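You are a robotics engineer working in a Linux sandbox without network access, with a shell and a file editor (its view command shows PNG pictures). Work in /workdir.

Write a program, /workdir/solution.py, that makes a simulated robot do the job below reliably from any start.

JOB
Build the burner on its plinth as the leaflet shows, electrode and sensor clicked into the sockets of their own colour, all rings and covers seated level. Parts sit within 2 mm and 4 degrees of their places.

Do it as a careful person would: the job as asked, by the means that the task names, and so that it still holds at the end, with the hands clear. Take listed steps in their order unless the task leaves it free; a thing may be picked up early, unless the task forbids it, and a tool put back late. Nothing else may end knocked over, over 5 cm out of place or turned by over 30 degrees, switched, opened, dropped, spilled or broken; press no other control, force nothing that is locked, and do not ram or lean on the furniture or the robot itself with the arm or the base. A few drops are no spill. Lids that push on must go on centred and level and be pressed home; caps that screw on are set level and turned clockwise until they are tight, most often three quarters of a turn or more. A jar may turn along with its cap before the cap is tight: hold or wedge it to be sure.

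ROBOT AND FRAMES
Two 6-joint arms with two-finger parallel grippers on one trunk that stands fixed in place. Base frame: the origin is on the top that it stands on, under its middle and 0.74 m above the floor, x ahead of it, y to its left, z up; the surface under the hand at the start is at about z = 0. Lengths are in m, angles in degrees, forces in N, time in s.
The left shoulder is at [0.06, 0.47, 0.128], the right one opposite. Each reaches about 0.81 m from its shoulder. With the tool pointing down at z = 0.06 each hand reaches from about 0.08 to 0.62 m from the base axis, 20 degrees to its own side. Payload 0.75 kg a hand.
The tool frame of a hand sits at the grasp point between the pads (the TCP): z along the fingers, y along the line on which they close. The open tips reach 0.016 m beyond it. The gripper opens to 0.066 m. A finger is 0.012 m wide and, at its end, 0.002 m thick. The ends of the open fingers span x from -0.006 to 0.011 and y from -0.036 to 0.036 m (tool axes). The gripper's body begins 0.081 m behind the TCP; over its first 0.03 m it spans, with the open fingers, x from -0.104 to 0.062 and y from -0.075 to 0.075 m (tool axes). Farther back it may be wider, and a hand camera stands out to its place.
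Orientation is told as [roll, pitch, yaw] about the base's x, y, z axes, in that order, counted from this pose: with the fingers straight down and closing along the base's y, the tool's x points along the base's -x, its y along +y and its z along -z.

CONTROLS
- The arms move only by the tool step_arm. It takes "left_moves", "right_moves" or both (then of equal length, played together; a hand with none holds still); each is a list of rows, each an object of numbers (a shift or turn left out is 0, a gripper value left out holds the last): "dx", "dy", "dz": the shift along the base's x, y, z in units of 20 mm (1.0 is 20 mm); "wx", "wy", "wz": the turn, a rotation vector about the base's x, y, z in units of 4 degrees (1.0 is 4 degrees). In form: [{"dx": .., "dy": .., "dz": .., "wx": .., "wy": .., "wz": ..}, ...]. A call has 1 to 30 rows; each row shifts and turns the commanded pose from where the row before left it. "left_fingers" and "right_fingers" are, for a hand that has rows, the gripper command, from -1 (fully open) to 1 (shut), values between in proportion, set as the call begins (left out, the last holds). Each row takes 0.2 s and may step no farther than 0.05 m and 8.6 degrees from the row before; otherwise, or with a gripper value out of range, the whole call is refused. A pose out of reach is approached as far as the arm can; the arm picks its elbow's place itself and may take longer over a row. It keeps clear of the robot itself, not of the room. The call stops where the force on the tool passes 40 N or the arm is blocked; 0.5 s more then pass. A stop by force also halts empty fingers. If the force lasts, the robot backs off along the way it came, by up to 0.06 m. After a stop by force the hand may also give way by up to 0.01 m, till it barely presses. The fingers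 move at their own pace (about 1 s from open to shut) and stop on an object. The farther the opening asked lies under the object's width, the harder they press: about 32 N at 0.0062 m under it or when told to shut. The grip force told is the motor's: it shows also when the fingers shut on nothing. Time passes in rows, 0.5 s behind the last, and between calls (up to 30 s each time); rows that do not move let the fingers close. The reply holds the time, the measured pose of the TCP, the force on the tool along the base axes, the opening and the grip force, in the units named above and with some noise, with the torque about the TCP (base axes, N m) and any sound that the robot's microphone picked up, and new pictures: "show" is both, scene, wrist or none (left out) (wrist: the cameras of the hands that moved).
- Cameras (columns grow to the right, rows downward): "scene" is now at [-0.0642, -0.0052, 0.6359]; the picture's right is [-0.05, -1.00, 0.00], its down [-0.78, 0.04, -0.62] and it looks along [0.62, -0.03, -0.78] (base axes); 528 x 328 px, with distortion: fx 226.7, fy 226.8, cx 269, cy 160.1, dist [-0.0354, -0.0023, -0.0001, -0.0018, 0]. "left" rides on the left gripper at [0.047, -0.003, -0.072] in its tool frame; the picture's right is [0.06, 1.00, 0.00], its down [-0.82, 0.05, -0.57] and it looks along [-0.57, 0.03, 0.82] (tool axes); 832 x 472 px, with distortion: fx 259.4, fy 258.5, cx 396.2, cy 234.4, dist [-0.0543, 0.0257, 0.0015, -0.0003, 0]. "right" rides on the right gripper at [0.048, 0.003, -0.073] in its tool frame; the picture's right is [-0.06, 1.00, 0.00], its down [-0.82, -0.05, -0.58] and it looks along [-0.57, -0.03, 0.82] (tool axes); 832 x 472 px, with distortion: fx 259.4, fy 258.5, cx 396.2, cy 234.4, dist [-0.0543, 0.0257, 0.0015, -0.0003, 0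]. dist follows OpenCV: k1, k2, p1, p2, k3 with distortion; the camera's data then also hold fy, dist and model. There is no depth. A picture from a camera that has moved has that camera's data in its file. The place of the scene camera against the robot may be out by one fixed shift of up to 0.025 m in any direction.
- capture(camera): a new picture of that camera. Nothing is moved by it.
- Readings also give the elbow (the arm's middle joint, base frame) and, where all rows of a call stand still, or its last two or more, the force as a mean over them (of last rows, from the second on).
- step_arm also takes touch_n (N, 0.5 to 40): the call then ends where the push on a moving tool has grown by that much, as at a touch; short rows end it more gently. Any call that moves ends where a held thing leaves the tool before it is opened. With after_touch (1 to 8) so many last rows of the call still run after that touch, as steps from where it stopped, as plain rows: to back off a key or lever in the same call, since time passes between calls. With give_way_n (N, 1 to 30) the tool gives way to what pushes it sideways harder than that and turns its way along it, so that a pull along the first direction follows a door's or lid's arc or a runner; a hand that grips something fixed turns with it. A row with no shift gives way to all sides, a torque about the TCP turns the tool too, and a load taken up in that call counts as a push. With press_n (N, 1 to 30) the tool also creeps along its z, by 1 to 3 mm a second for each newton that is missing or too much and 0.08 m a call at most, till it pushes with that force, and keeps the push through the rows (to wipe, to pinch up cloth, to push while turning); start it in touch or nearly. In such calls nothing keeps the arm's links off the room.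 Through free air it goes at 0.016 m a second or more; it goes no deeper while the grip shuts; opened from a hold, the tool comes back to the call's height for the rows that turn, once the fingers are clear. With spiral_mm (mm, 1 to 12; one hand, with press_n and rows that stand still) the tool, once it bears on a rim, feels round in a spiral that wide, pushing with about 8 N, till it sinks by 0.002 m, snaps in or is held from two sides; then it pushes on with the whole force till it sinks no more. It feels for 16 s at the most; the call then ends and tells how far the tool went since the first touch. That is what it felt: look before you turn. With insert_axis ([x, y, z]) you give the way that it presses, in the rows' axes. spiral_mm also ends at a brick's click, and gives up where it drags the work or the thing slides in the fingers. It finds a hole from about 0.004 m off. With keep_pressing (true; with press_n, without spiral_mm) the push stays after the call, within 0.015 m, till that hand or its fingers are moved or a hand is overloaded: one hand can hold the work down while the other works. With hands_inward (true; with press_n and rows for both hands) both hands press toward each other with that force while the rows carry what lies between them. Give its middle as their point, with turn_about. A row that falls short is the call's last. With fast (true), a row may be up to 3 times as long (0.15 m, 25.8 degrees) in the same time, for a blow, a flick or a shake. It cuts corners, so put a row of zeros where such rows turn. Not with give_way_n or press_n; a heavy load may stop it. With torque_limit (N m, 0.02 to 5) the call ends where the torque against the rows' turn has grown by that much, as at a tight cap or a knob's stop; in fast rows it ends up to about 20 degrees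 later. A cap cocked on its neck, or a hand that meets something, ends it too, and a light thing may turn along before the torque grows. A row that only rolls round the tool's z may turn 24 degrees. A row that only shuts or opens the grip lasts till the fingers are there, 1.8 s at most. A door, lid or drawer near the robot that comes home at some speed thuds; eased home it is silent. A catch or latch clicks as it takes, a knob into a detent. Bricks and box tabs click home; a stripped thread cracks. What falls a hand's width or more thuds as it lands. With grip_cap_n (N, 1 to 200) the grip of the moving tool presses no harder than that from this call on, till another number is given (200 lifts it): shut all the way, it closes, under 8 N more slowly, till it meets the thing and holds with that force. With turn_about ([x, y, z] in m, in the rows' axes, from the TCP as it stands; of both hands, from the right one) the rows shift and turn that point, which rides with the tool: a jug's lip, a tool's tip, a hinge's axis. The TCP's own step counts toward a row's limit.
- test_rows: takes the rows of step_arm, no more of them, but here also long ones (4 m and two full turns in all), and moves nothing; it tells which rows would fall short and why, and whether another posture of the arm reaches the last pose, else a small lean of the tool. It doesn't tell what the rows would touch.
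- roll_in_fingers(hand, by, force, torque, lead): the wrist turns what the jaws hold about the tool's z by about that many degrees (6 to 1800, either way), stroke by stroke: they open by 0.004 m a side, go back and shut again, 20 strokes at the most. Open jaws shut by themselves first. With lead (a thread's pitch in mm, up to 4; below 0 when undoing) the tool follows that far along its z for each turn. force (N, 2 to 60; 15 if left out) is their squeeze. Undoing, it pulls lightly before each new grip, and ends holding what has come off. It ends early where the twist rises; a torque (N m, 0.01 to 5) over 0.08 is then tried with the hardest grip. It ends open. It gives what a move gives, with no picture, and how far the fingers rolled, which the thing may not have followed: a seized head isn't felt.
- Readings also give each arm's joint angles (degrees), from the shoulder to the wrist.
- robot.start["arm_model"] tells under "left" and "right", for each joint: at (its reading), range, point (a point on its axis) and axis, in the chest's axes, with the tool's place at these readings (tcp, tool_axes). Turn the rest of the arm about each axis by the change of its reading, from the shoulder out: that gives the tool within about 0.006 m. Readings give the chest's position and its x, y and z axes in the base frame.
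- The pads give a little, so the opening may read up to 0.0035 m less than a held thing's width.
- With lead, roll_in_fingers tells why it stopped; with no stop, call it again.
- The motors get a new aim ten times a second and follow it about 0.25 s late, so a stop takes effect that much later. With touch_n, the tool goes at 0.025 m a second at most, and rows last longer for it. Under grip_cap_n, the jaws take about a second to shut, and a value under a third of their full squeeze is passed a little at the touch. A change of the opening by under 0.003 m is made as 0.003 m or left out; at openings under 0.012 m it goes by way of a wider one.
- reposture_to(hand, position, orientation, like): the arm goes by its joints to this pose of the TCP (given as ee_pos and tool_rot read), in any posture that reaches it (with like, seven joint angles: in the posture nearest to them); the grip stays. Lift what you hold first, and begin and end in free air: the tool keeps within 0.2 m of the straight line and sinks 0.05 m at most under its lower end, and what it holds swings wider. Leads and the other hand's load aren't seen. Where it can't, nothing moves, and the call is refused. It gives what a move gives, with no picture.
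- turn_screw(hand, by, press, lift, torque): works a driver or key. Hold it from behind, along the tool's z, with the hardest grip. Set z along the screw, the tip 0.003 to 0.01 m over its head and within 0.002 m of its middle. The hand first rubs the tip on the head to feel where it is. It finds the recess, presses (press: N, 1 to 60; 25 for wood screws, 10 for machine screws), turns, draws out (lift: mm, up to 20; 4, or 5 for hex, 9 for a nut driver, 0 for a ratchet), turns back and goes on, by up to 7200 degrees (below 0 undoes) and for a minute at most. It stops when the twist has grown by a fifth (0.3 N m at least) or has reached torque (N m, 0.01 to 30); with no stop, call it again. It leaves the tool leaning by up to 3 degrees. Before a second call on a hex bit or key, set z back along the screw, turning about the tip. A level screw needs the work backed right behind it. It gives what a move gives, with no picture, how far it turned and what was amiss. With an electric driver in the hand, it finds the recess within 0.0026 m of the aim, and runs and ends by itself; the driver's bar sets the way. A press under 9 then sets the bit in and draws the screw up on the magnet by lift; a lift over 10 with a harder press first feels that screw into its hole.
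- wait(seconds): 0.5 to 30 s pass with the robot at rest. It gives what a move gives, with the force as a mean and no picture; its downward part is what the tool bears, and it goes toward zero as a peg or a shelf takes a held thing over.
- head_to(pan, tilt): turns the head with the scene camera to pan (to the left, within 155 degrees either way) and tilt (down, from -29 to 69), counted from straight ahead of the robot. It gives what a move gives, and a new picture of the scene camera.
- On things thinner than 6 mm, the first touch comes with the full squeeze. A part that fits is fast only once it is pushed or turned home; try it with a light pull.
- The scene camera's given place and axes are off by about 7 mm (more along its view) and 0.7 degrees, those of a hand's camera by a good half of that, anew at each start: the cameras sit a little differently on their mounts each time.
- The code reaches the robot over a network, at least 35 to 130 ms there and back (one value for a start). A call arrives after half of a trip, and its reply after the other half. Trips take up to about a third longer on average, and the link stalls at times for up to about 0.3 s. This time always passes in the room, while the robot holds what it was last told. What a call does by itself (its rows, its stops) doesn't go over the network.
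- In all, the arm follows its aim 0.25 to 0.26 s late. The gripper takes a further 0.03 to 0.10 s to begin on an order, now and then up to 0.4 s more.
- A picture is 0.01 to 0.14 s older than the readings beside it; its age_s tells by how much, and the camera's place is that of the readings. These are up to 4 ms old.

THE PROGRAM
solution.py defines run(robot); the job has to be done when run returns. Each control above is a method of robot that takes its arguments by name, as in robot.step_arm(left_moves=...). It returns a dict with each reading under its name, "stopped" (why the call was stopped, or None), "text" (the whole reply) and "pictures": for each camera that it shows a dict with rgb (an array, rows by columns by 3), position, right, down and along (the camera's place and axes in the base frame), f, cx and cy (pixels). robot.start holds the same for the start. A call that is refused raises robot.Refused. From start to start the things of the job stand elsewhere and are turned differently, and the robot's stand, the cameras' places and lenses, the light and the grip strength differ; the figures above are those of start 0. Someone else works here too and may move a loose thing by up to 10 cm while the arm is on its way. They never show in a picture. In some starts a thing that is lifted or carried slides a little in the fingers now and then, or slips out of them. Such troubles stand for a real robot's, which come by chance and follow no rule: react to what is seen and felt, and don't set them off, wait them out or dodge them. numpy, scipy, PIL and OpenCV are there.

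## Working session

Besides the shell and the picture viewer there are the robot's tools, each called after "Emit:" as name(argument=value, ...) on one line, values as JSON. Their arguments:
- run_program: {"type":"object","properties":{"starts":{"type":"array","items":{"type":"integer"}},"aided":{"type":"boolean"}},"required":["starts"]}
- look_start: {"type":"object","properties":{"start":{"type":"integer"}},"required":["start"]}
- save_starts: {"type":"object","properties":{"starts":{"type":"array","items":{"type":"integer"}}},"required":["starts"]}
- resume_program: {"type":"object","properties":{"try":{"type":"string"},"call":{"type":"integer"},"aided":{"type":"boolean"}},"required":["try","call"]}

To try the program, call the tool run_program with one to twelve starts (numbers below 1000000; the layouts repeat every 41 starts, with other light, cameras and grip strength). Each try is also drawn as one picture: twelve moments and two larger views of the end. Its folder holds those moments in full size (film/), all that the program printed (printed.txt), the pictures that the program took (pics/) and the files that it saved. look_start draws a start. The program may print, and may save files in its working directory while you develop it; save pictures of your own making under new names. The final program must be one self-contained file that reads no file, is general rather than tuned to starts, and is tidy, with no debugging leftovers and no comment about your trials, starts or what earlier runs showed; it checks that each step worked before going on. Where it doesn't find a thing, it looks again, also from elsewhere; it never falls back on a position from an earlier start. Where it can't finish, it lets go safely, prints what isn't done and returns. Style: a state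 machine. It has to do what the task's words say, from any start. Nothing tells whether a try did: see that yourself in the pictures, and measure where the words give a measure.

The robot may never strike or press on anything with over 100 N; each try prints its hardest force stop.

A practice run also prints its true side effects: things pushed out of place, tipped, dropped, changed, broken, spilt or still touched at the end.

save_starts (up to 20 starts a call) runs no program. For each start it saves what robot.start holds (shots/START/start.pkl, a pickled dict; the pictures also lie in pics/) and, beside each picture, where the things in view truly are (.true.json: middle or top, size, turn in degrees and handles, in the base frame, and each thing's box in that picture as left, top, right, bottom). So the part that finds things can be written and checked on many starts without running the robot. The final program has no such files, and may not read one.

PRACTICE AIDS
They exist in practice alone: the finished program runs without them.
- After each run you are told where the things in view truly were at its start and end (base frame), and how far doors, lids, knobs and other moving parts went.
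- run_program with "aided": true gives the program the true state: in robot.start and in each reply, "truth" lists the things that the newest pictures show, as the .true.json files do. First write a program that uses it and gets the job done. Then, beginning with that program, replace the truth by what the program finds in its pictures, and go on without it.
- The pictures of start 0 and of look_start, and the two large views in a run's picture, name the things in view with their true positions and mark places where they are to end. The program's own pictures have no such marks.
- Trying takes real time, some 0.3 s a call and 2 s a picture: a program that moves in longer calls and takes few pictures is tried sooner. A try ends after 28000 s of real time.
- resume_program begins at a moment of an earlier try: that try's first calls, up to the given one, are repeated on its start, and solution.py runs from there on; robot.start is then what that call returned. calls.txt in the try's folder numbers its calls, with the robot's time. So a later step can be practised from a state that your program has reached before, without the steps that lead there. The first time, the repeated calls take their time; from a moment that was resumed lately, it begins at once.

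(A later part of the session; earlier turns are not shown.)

```bash
cd /workdir && cut -d' ' -f2- runs/013_start35/notes.txt | sed 's/  */ /g'
```

```text
0.0 [[-175.0, 175.0], [-104.0, 70.0], [2.0, 178.0], [-175.0, 175.0], [-105.0, 126.0], [-175.0, 175.0]] [[-175.0, 175.0], [-104.0, 70.0], [2.0, 178.0], [-175.0, 175.0], [-105.0, 126.0], [-175.0, 175.0]]
1.2 move r [ 0.28 -0.36 0.25] [-0.5 -0.3 -3.4] [-0.4 0.7 -0.1] [1.2 0.6 2. ] [-0.1 0.3 0.1]
3.2 move l [ 0.31 -0.02 0.11] [ 1.7 -4.2 4.1] [-0.5 -0.6 -0.3] [-1.3 5.6 -4. ] [1.5 0.9 0.2]
3.9 step 8 [0.1 4.2 4.5] [-0.77 0.57 0.62] [45.91 42.08 92.38]
5.3 still [0.1 3.9 4.4] [-0.71 0.47 0.62] [45.98 41.98 92.37]
6.7 still [0. 3.7 4.5] [-0.68 0.4 0.64] [46. 41.91 92.4 ]
7.5 step -8 [ 0. 3.4 -16.6] [ 2.23 -0.9 1.4 ] [46.15 45.7 90.81]
8.8 still [ -0.4 3.9 -17.1] [ 2. -0.4 1.09] [45.93 46.21 90.5 ]
10.2 still [ -0.5 3.9 -16.8] [ 1.95 -0.35 1.07] [45.88 46.26 90.48]
11.0 step 3 [ -0.8 4.5 -11. ] [0.86 0.53 0.58] [45.78 45.31 90.83]
12.4 still [ -0.8 4.3 -10.4] [0.86 0.42 0.65] [45.77 45.2 90.89]
13.8 still [ -0.8 4.1 -10. ] [0.84 0.37 0.64] [45.76 45.15 90.89]
14.5 step 3 [-0.9 4. -0.9] [-0.25 0.64 0.56] [45.71 43.49 91.69]
15.9 still [-0.9 3.8 -0.3] [-0.27 0.55 0.58] [45.69 43.41 91.71]
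17.3 still [-0.9 3.6 -0.1] [-0.24 0.47 0.61] [45.71 43.33 91.74]
18.1 step -6 [ -1.2 4.3 -18. ] [1.87 0.03 0.89] [45.79 46.63 90.3 ]
19.4 still [ -1.4 4.5 -17.8] [1.75 0.22 0.8 ] [45.67 46.82 90.21]
20.8 still [ -1.4 4.6 -17.5] [1.7 0.25 0.81] [45.63 46.85 90.21]
21.7 step 8 [-1. 3.9 4.2] [-0.88 0.82 0.45] [45.81 42.33 92.2 ]
23.1 roll [-1. 3.5 2.4] [-0.68 0.81 0.35] [46. 42.31 92.1 ]
24.4 roll [-0.8 3.2 3.1] [-0.64 0.6 0.44] [46.04 42.1 92.19]
25.2 step -8 [ -1.1 3.7 -17. ] [1.74 0.08 0.68] [45.66 46.68 90.09]
26.6 roll [ -1.1 3.5 -12.7] [ 1.57 -0.44 1.23] [45.5 46.16 90.64]
28.0 roll [ -1.4 3.7 -15.1] [1.54 0.07 0.78] [45.47 46.67 90.19]
28.8 step 3 [-1.5 4.1 -8. ] [0.46 0.7 0.47] [45.38 45.48 90.71]
30.1 roll [-1.5 3.3 -3.9] [ 0.46 -0.09 1.07] [45.37 44.69 91.31]
31.5 roll [-1.5 3.2 -3.8] [ 0.47 -0.14 1.08] [45.39 44.64 91.32]
32.3 step 3 [-1.3 2.3 4.6] [-0.44 -0.07 0.86] [45.52 42.79 91.99]
33.7 roll [-1. 1.9 4.1] [-0.33 -0.17 0.83] [45.63 42.68 91.96]
35.0 roll [-0.7 2.6 3.7] [-0.35 -0.06 0.85] [45.61 42.8 91.98]
35.8 step -6 [ -0.9 2.7 -14.9] [ 1.84 -0.52 1.01] [45.77 46.08 90.42]
37.2 roll [ -1.6 3.6 -15.1] [ 1.75 -0.3 1.12] [45.67 46.3 90.53]
38.6 roll [ -1.5 3.5 -14.5] [ 1.72 -0.37 1.18] [45.64 46.23 90.59]
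39.4 step 8 [-1.1 2.5 4.5] [-0.35 -0.2 1.01] [46.33 41.3 92.77]
40.1 still1 [-0.9 2.1 4.3] [-0.19 -0.48 1.15] [46.5 41.02 92.9 ]
40.9 still1 [-0.9 2.1 4.3] [-0.18 -0.49 1.14] [46.5 41.01 92.89]
41.7 step -8 [ -0.9 2.2 -18.6] [ 2.69 -1.37 1.61] [46.61 45.23 91.01]
42.5 still1 [ -1.1 2.6 -17.3] [ 2.39 -1.08 1.49] [46.32 45.52 90.9 ]
43.2 still1 [ -1.1 2.7 -17.2] [ 2.38 -1.07 1.51] [46.31 45.53 90.92]
44.0 step 3 [ -1.5 3.7 -13.2] [1.29 0.15 0.77] [46.21 44.93 91.01]
44.8 still1 [ -1.6 3.3 -12.1] [ 1.29 -0.05 0.9 ] [46.21 44.73 91.14]
45.6 still1 [ -1.5 3.2 -11.8] [ 1.27 -0.07 0.88] [46.18 44.71 91.12]
46.4 step 3 [-1.3 3.1 -2.8] [0.18 0.21 0.73] [46.14 43.06 91.86]
47.1 still1 [-1.2 2.8 -2.4] [0.18 0.13 0.73] [46.14 42.98 91.86]
47.9 still1 [-1.2 2.8 -2.3] [0.17 0.13 0.73] [46.13 42.98 91.86]
48.7 step -6 [ -1.3 3.4 -17.3] [ 2.23 -0.77 1.44] [46.16 45.83 90.85]
49.5 still1 [ -1.4 3.5 -16.8] [ 2.13 -0.68 1.4 ] [46.06 45.92 90.81]
50.2 still1 [ -1.7 3.2 -16.6] [ 2.13 -0.72 1.39] [46.06 45.88 90.8 ]
51.1 repo 8 [-0.4 2.6 -7.3] [ 0.18 1.07 -0.35] [46.86 42.57 91.41]
52.0 repo -8 [ -0.2 2.2 -27.4] [ 3.13 -0.52 0.49] [47.06 46.09 89.9 ]
52.8 repo 3 [ -1.1 3.2 -24. ] [ 2.08 0.75 -0.23] [47. 45.53 90.02]
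53.6 repo 3 [ -0.8 2.7 -14.1] [ 0.98 0.87 -0.25] [46.94 43.72 90.88]
54.5 repo -6 [ -0.9 2.6 -28.7] [ 3.08 -0.17 0.31] [47.01 46.44 89.72]
54.5 ['stopped', 'text', 'left hand would fall short', 'truth', 'pictures', 'tag', 'wall'] left hand would fall short: row 1, 2, 3, 4 (row 1: the arm would meet the robot's body; short by 0.004 m and 0.0 degrees; no clear posture reaches the last pose from here)
54.5 ['stopped', 'text', 'every row is in reach', 'truth', 'pictures', 'tag', 'wall'] every row is in reach
```

```bash
cd /workdir && ls && ls runs && cat src/a_math.py && cat src/b_shape.py
```

```text
an1.py
an2.py
an3.py
an4.py
an5.py
an6.py
an7.py
armx.py
base.py
cal35.pkl
dv.py
ex1.py
ex2.py
ex3.py
ex4.py
ex5.py
ex6.py
ex7.py
ex8.py
fing.pkl
g_c.py
g_f.py
g_f2.py
g_p.py
g_pl.py
g_pl2.py
geo.py
kin.py
lg.py
mont.py
pics
pl.pkl
pl2.pkl
plot.py
runs
shots
solution.py
src
start0
survey.py
tile.py
v
002_start1
005_start0
006_start0
007_start35
008_start3
008_start35
009_start35
010_start35
011_start35
012_start3
012_start35
013_start35
import cv2
import numpy as np
from scipy.spatial.transform import Rotation

MM = 0.001
DEG = np.pi / 180
UP = np.array([0.0, 0.0, 1.0])
FINGERS_DOWN = np.diag([-1.0, 1.0, -1.0])


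# ---------------------------------------------------------------- rigid motions

def turn(vector):
    return cv2.Rodrigues(np.asarray(vector, float))[0]


def turn_vector(matrix):
    return Rotation.from_matrix(matrix).as_rotvec()


def pose(place=(0, 0, 0), axes=None):
    result = np.eye(4)
    result[:3, 3] = place
    if axes is not None:
        result[:3, :3] = axes
    return result


def level_pose(x, y, z, yaw=0.0):
    return pose((x, y, z), turn(UP * yaw))


def hand_pose(place, yaw, pitch=0.0):
    return pose(place, turn(UP * yaw) @ turn([0, pitch, 0]) @ FINGERS_DOWN)


def inverse(frame):
    return pose(-frame[:3, :3].T @ frame[:3, 3], frame[:3, :3].T)


def carry(frame, points):
    return np.asarray(points, float) @ frame[:3, :3].T + frame[:3, 3]


def nudged(frame, step):
    """The frame shifted by step[:3] and turned about its origin by step[3:], both in the outer axes."""
    return pose(frame[:3, 3] + step[:3], turn(step[3:]) @ frame[:3, :3])


def shifted(frame, shift):
    return pose(frame[:3, 3] + shift, frame[:3, :3])


def gap(goal, frame):
    """The step for which nudged(frame, step) is the goal."""
    return np.r_[goal[:3, 3] - frame[:3, 3], turn_vector(goal[:3, :3] @ frame[:3, :3].T)]


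def cross_matrix(v):
    return np.array([[0, -v[2], v[1]], [v[2], 0, -v[0]], [-v[1], v[0], 0.0]])


def wrap(angle):
    return (angle + np.pi) % (2 * np.pi) - np.pi


def yaw_of(frame):
    return np.arctan2(frame[1, 0], frame[0, 0])


def tilt_of(frame):
    return np.arccos(np.clip(frame[2, 2], -1, 1))


def unit(v):
    return v / (np.linalg.norm(v, axis=-1, keepdims=True) + 1e-12)


def squared_up(columns):
    return Rotation.from_matrix(np.array(columns, float).T).as_matrix()


# ---------------------------------------------------------------- shapes

class Shape:
    """Turned bodies and straight edges, given in mm in a thing's own frame (z up from its foot).

    A body is ((x, y), corners): the place of its axis and the (radius, height) corners of its section.
    """

    def __init__(self, bodies=(), lines=()):
        points, tangents, faces = [], [], []
        for axis, corners in bodies:
            for (radius, height), following in zip(corners, corners[1:]):
                faces.append((*axis, radius, height, *following))
            for radius, height in set(corners):
                if radius > 0:
                    angle = np.linspace(0, 2 * np.pi, 14 + int(1.4 * radius), endpoint=False)
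                    outward = np.c_[np.cos(angle), np.sin(angle), 0 * angle]
                    points.append(outward * radius + (*axis, height))
                    tangents.append(np.cross(UP, outward))
        for start, end in np.array(lines, float):
            count = max(6, int(np.linalg.norm(end - start) / 4))
            points.append(start + np.outer((np.arange(count) + 0.5) / count, end - start))
            tangents.append(np.tile(unit(end - start), (count, 1)))
        self.points = np.vstack(points) * MM
        self.tangents = np.vstack(tangents)
        self.faces = np.array(faces, float).reshape(-1, 6) * MM

    def flanks(self, eye):
        """Points along the contours of the outer walls, as seen from the eye."""
        found = [np.zeros((0, 3))]
        for x, y, radius, low, upper_radius, high in self.faces:
            distance = np.hypot(eye[0] - x, eye[1] - y)
            if radius == upper_radius and high - low > 4 * MM and distance > 1.2 * radius:
                heights = np.arange(low + MM, high - MM / 2, 1.5 * MM)
                for side in (-1, 1):
                    angle = np.arctan2(eye[1] - y, eye[0] - x) + side * np.arccos(radius / distance)
                    found.append(np.outer(heights, UP) + (x + radius * np.cos(angle), y + radius * np.sin(angle), 0))
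        return np.vstack(found)

    def hides(self, points, eye):
        """Which of the points lie behind one of the faces, as seen from the eye."""
        way = unit(eye - points)
        x, y, r0, z0, r1, z1 = self.faces.T
        px, py, pz = points[:, :1] - x, points[:, 1:2] - y, points[:, 2:] - z0
        wx, wy, wz = way[:, :1], way[:, 1:2], way[:, 2:] + 1e-9
        rise = np.where(z1 == z0, 1e-6, z1 - z0)
        slope = (r1 - r0) / rise
        radius, growth = r0 + slope * pz, slope * wz
        a = wx * wx + wy * wy - growth * growth
        b = px * wx + py * wy - radius * growth
        square = b * b - a * (px * px + py * py - radius * radius)
        hidden = np.zeros(len(points), bool)
        for sign in (-1, 1):
            distance = (sign * np.sqrt(np.abs(square)) - b) / a
            share = (pz + distance * wz) / rise
            hidden |= ((square > 0) & (distance > 0.5 * MM) & (share >= 0) & (share <= 1)).any(1)
        return hidden

    def outline(self, eye):
        """The edge points that can be seen from the eye, with their tangents."""
        flanks = self.flanks(eye)
        points = np.vstack([self.points, flanks])
        tangents = np.vstack([self.tangents, np.tile(UP, (len(flanks), 1))])
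        shown = ~self.hides(points, eye)
        return points[shown], tangents[shown]
```

```bash
cd /workdir && cat src/c_parts.py && cat src/d_view.py && cat armx.py
```

```text
FINGER = np.array([(16.1, 17.0, -19.4), (9.0, 1.7, 16.0), (9.0, -0.2, 16.0), (-0.8, -0.2, 16.0), (-22.6, 5.8, -44.4)])


def finger_corners(opening):
    """For both fingers the corners (mm, tool frame) of the contour that the hand's camera sees."""
    return [(FINGER + (0, opening / MM / 2, 0)) * (1, side, 1) for side in (1, -1)]


def finger_shape(opening):
    return Shape(lines=[(corners[i], corners[i + 1]) for corners in finger_corners(opening) for i in (0, 2, 3)])

PLINTH = Shape(
    [((0, 0), [(59, 28), (59, 45), (51.9, 45), (50.5, 43.3), (50.5, 31.8)]),
     ((0, 0), [(18.15, 31.8), (18.15, 44.75), (12.4, 44.75), (11.2, 43.5), (11.2, 31.8)]),
     ((-32.8, 0), [(7.5, 31.8), (7.5, 42.4), (3, 42.4), (0, 42.3)]),
     ((0, 32.8), [(7.5, 31.8), (7.5, 42.4), (3, 42.4), (0, 42.3)])],
    [((h * a, h * b, z), (h * -b, h * a, z)) for h, z in ((100, 27.2), (96.5, 28)) for a, b in ((1, 1), (-1, 1), (-1, -1), (1, -1))])

# ---------------------------------------------------------------- pictures

class View:
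    """A picture, its lens and the camera's frame (x right, y down, z ahead)."""

    def __init__(self, picture):
        self.image = cv2.GaussianBlur(np.asarray(picture['rgb'], np.float32), (0, 0), 0.5)
        self.focus = np.array([picture['f'], picture.get('fy', picture['f'])])
        self.middle = np.array([picture['cx'], picture['cy']])
        self.distortion = picture.get('dist', [0.0] * 5)
        self.frame = pose(picture['position'], squared_up([picture[name] for name in ('right', 'down', 'along')]))
        self.open = np.zeros(self.image.shape[:2], np.uint8)
        self.open[4:-4, 4:-4] = 1
        self.grain = float(np.median(np.linalg.norm(np.diff(self.image[::4], axis=1), axis=2)))
        self.hiders = []
        self._slants = None

    def pixels(self, points):
        """Pixels of points in the base frame; points outside the lens's cone come out far off the picture."""
        local = (points - self.frame[:3, 3]) @ self.frame[:3, :3]
        depth = np.maximum(local[..., 2], 1e-3)
        x, y = local[..., 0] / depth, local[..., 1] / depth
        k1, k2, p1, p2, k3 = self.distortion
        r2 = x * x + y * y
        scale = 1 + r2 * (k1 + r2 * (k2 + r2 * k3))
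        plane = np.stack([x * scale + 2 * p1 * x * y + p2 * (r2 + 2 * x * x),
                          y * scale + 2 * p2 * x * y + p1 * (r2 + 2 * y * y)], -1)
        return np.where((r2 < 4)[..., None], plane * self.focus + self.middle, -1e3)

    def edge_pixels(self, points, tangents):
        """Pixels of edge points, the edges' normals in the picture, and how long a metre of edge looks."""
        pixels = self.pixels(points)
        along = (self.pixels(points + 1e-4 * tangents) - pixels) / 1e-4
        return pixels, unit(along)[..., ::-1] * (1, -1), np.linalg.norm(along, axis=-1)

    def shows(self, pixels):
        columns = np.clip(np.round(pixels[..., 0]), 0, self.open.shape[1] - 1).astype(int)
        rows = np.clip(np.round(pixels[..., 1]), 0, self.open.shape[0] - 1).astype(int)
        return self.open[rows, columns] > 0

    def outline(self, shape, frame):
        """The shape's edge points and tangents that this picture shows, in the shape's frame."""
        eye = self.frame[:3, 3]
        points, tangents = shape.outline(carry(inverse(frame), eye))
        placed = carry(frame, points)
        shown = self.shows(self.pixels(placed))
        for hider, place in self.hiders:
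            shown &= ~hider.hides(carry(inverse(place), placed), carry(inverse(place), eye))
        return points[shown], tangents[shown]

    def slants(self):
        """For each pixel the doubled angle of its edge as a vector, of length 0 (no edge) to 1 (a clear one)."""
        if self._slants is None:
            self._slants = edge_slants(self.image, self.grain) * self.open[..., None]
        return self._slants

    def nearest_edges(self, pixels, normals, reach):
        """How far along each normal the nearest edge lies (px), and how clear it is (0 to 1)."""
        steps = np.arange(-reach - 1, reach + 1.01, 0.25)
        tangents = normals[:, ::-1] * (-1, 1)
        across = pixels[:, None] + normals[:, None] * steps[:, None]
        profile = sum(sample(self.image, across + k * tangents[:, None], cv2.INTER_CUBIC)
                      for k in (-1.5, -0.5, 0.5, 1.5)) / 4
        slope = np.linalg.norm(profile[:, 4:] - profile[:, :-4], axis=2)
        before, here, after = slope[:, :-2], slope[:, 1:-1], slope[:, 2:]
        steps = steps[3:-3]
        peaks = np.where((here > after) & (here >= before), np.maximum(here - 1.2 * self.grain - 0.5, 0), 0)
        best = np.arange(len(pixels)), np.argmax(np.sqrt(peaks) * np.exp(-0.5 * (steps / reach) ** 2), axis=1)
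        bend = before[best] - 2 * here[best] + after[best] - 1e-9
        offsets = steps[best[1]] + 0.25 * np.clip(0.5 * (before[best] - after[best]) / bend, -1, 1)
        return offsets, peaks[best] / (peaks[best] + 4)


def sample(image, pixels, method=cv2.INTER_LINEAR):
    return cv2.remap(image, pixels.astype(np.float32), None, method, borderMode=cv2.BORDER_CONSTANT)


def edge_slants(image, grain):
    smooth = cv2.GaussianBlur(image, (0, 0), 0.8)
    gx, gy = cv2.Sobel(smooth, cv2.CV_32F, 1, 0) / 8, cv2.Sobel(smooth, cv2.CV_32F, 0, 1) / 8
    xx, yy, xy = (gx * gx).sum(2), (gy * gy).sum(2), (gx * gy).sum(2)
    return np.dstack([xx - yy, 2 * xy]) / (xx + yy + (2 + grain) ** 2)[..., None]


# ---------------------------------------------------------------- fitting shapes to pictures

class Sighting:
    """Where a shape was found, how well that is known, and how much of its outline was met by edges."""

    def __init__(self, frame, certainty, match, count):
        self.frame, self.certainty, self.match, self.count = frame, certainty, match, count


def edge_equations(shape, frame, view, reach):
    """For each outline point: its motion across its edge per step of the frame, the way to go, and a weight."""
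    points, tangents = view.outline(shape, frame)
    if not len(points):
        return np.zeros((0, 6)), np.zeros(0), np.zeros(0)
    points = carry(frame, points)
    pixels, normals, _ = view.edge_pixels(points, tangents @ frame[:3, :3].T)
    offsets, weights = view.nearest_edges(pixels, normals, reach)
    by_shift = np.stack([((view.pixels(points + 1e-5 * axis) - pixels) * normals).sum(1) / 1e-5
                         for axis in np.eye(3)], 1)
    return np.hstack([by_shift, np.cross(points - frame[:3, 3], by_shift)]), offsets, weights


def fit(shape, guess, views, spread, reaches=(4, 3, 2, 2, 1.5, 1.5)):
    """Draw the shape's outline onto the pictures' edges; spread is the guess's doubt along and about x, y, z."""
    frame, prior = guess, np.diag(np.asarray(spread, float) ** -2.0)
    for reach in reaches:
        rows, offsets, weights = (np.concatenate(column) for column in
                                  zip(*[edge_equations(shape, frame, view, reach) for view in views]))
        step = np.zeros(6)
        for width in (1.0, 0.6, 0.4, 0.3, 0.25):
            trust = weights / (1 + ((offsets - rows @ step) / (width * reach)) ** 2)
            certainty = (rows * trust[:, None]).T @ rows
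            step = np.linalg.solve(certainty + prior, rows.T @ (trust * offsets) + prior @ gap(guess, frame))
        frame = nudged(frame, step)
    met = weights * np.exp(-((offsets - rows @ step) / 0.7) ** 2)
    return Sighting(frame, certainty, met.sum() / max(len(met), 1), len(met))


def best_frames(shape, frames, views, keep=1, most_points=160):
    """The frames, out of many alike, at which the shape's outline runs along most edges."""
    frames = np.array(frames)
    scores = np.zeros(len(frames))
    for view in views:
        points, tangents = view.outline(shape, frames[len(frames) // 2])
        if len(points):
            some = np.linspace(0, len(points) - 1, min(most_points, len(points))).astype(int)
            axes = frames[:, :3, :3].transpose(0, 2, 1)
            pixels, normals, _ = view.edge_pixels(points[some] @ axes + frames[:, None, :3, 3], tangents[some] @ axes)
            slants = sample(view.slants(), pixels)
            nx, ny = normals[..., 0], normals[..., 1]
            scores += (slants[..., 0] * (nx * nx - ny * ny) + slants[..., 1] * 2 * nx * ny).sum(1)
    return frames[np.argsort(-scores)[:keep]]


def shift_grid(width, step, heights=(0.0,)):
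    line = np.arange(-round(width / step), round(width / step) + 1) * step
    return np.array([(x, y, z) for x in line for y in line for z in heights])

import pickle,time
J=[0,1,3,4,5,6]
class Link:
    def __init__(s,robot):
        s.r=robot; s.last=robot.start; s.log=[('start',{},robot.start)]; s.t0=time.time(); s.T={t['name']:t for t in robot.start.get('truth',[])}; s.txt=open('notes.txt','w')
    def call(s,name,tag='',**k):
        o=getattr(s.r,name)(**k); o['tag']=tag; o['wall']=time.time()-s.t0; s.log.append((name,k,o))
        if 'left_ee_pos' in o: s.last=o
        for t in o.get('truth',[]): s.T[t['name']]=t
        return o
    def say(s,*a): print(len(s.log)-1,s.last['clock'],*a,file=s.txt,flush=True)
    def save(s): pickle.dump(s.log,open('log.pkl','wb'))
class Arm:
    PLAY=np.array([.2,1.2,.35,.2,.15,.2])*DEG
    JUMP=np.array([.06,.15,.13,.1,.1,.1])*DEG
    STIFF=np.array([140,130,150,70,70,70.])
    def __init__(s,link,side,start):
        s.link=link; s.side=side; m=start['arm_model'][side]; c=np.array(start['chest position'])
        s.q0=np.array(m['at'])[J]*DEG; s.pt=np.array(m['point'])[J]+c; s.ax=unit(np.array(m['axis'])[J]); s.rng=np.array(m['range'])[J]*DEG
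        s.tool0=pose(np.array(m['tcp'])+c,squared_up(m['tool_axes'])); s.off=np.zeros(6); s.q=s.q0.copy(); s.read(); s.centre=s.q.copy(); T=s.fk(s.q)[0]; s.cmd=pose(T[:3,3],FINGERS_DOWN); s.lag=gap(T,s.cmd)
    def fk(s,q):
        R=np.eye(3);t=np.zeros(3);A=[];P=[]
        for a,p,d in zip(s.ax,s.pt,q-s.q0):
            A.append(R@a);P.append(R@p+t);Ri=turn(a*d);t=t+R@(p-Ri@p);R=R@Ri
        T=pose(t,R)@s.tool0;A=np.array(A)
        return T,np.vstack([np.cross(A,T[:3,3]-np.array(P)).T,A.T])
    def true(s,q=None): return s.fk((s.q if q is None else q)+s.off)
    def ik(s,goal,q):
        for i in range(20):
            T,Jm=s.true(q);e=gap(goal,T)
            if np.abs(e).max()<1e-6: return q
            d=np.linalg.solve(Jm.T@Jm+1e-7*np.eye(6),Jm.T@e);q=q+d/max(1,np.abs(d).max()/.3)
        return q
    def read(s):
        o=s.link.last;q=np.array(o[s.side+'_joint angles'])[J]*DEG
        T=pose(o[s.side+'_ee_pos'],Rotation.from_euler('xyz',o[s.side+'_tool_rot'],degrees=True).as_matrix()@FINGERS_DOWN)
        F,Jm=s.fk(q);W=np.r_[[1/(.07*MM)]*3,[1/(.04*DEG)]*3]
        s.q=q+np.linalg.lstsq(np.vstack([Jm*W[:,None],np.eye(6)/(.04*DEG)]),np.r_[gap(T,F)*W,np.zeros(6)],rcond=None)[0]
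    def send(s,centres,free=True,tag='',**k):
        rows=[]
        for c in centres:
            new=nudged(s.fk(c)[0],-s.lag);g=gap(new,s.cmd);s.cmd=new;n=int(max(np.linalg.norm(g[:3])/.049,np.linalg.norm(g[3:])/(8.4*DEG)))+1
            rows+=[dict(zip(('dx','dy','dz','wx','wy','wz'),(np.r_[g[:3]/.02,g[3:]/(4*DEG)]/n).tolist()))]*n;s.centre=np.array(c)
        while rows:
            o=s.link.call('step_arm',tag=tag,**{s.side+'_moves':rows[:30]},**(k if len(rows)<=30 else {}));rows=rows[30:]
            x=[l for l in o['text'].split('\n') if not l.startswith(('left_','right_','chest','head','clock','left joints','right joints'))]
            if x or o['stopped']: s.link.say('!!',o['stopped'],x)
        s.read()
        if free: s.centre=s.q+np.clip(s.centre-s.q,-s.PLAY,s.PLAY);s.lag=gap(s.fk(s.centre)[0],s.cmd)
        return o
    def move(s,*goals,step=.035,**k):
        s.read();T=s.true()[0];q=s.q;C=[]
        for G in goals:
            g=gap(G,T);n=int(max(np.linalg.norm(g[:3])/step,np.linalg.norm(g[3:])/(7.5*DEG)))+1
            for i in range(1,n+1):
                qn=s.ik(nudged(T,g*i/n),q);C.append(qn+s.PLAY*np.clip((qn-q)/(.1*DEG),-1,1));q=qn
            T=G
        o=s.send(C,**k);e=gap(T,s.true()[0]);s.link.say('move',s.side[0],np.round(T[:3,3],3),np.round(e[:3]/MM,1),np.round(e[3:]/DEG,1),np.round(s.lag[:3]/MM,1),np.round(s.lag[3:]/DEG,1));return o
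    def settle(s,goal,tol=(.5,1.2,.6),tries=8):
        W=1/np.array([tol[0]*MM]*2+[tol[1]*MM]+[tol[2]*DEG]*3);stuck=np.zeros(6);hist=[]
        for it in range(tries+1):
            T,Jm=s.true();e=gap(goal,T)*W;A=Jm*W[:,None];hist.append(round(float(max(np.hypot(*e[:2]),abs(e[2]),np.linalg.norm(e[3:]))),1))
            if hist[-1]<=1 or it==tries: break
            noise=(A*A).sum(0)*s.JUMP**2;best=(np.inf,)
            for m in range(1,64):
                use=np.array([m>>i&1 for i in range(6)],bool);d=np.zeros(6);d[use]=np.linalg.solve(A[:,use].T@A[:,use]+np.eye(use.sum())*.3/DEG**2,A[:,use].T@e)
                c=((e-A@d)**2).sum()+noise[use].sum()*.5
                if c<best[0]: best=(c,d)
            d=best[1];sg=np.sign(d);q=s.q
            s.send([q+d+sg*(s.PLAY+np.where(stuck*sg>0,np.abs(stuck),0))])
            still=(sg!=0)&((s.q-q)*sg<.3*np.abs(d));stuck=np.where(still,np.where(stuck*sg>0,stuck,0)+sg*s.PLAY*.15,0)
        e=gap(goal,s.true()[0]);s.link.say('settle',hist,np.round(e[:3]/MM,1),np.round(e[3:]/DEG,1))
    def grip(s,width,**k):
        o=s.link.call('step_arm',**{s.side+'_moves':[{}],s.side+'_fingers':float(np.clip(1-2*width/.066,-1,1))},**k);s.read()
        s.link.say('grip',width,o[s.side+'_opening'],o[s.side+'_gripper_force'],o['stopped'])
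    def pic(s,tag):
        o=s.link.call('capture',tag=tag,camera=s.side);o['state']={k:v for k,v in s.link.last.items() if k not in('pictures','state')};return o['pictures'][s.side]
```

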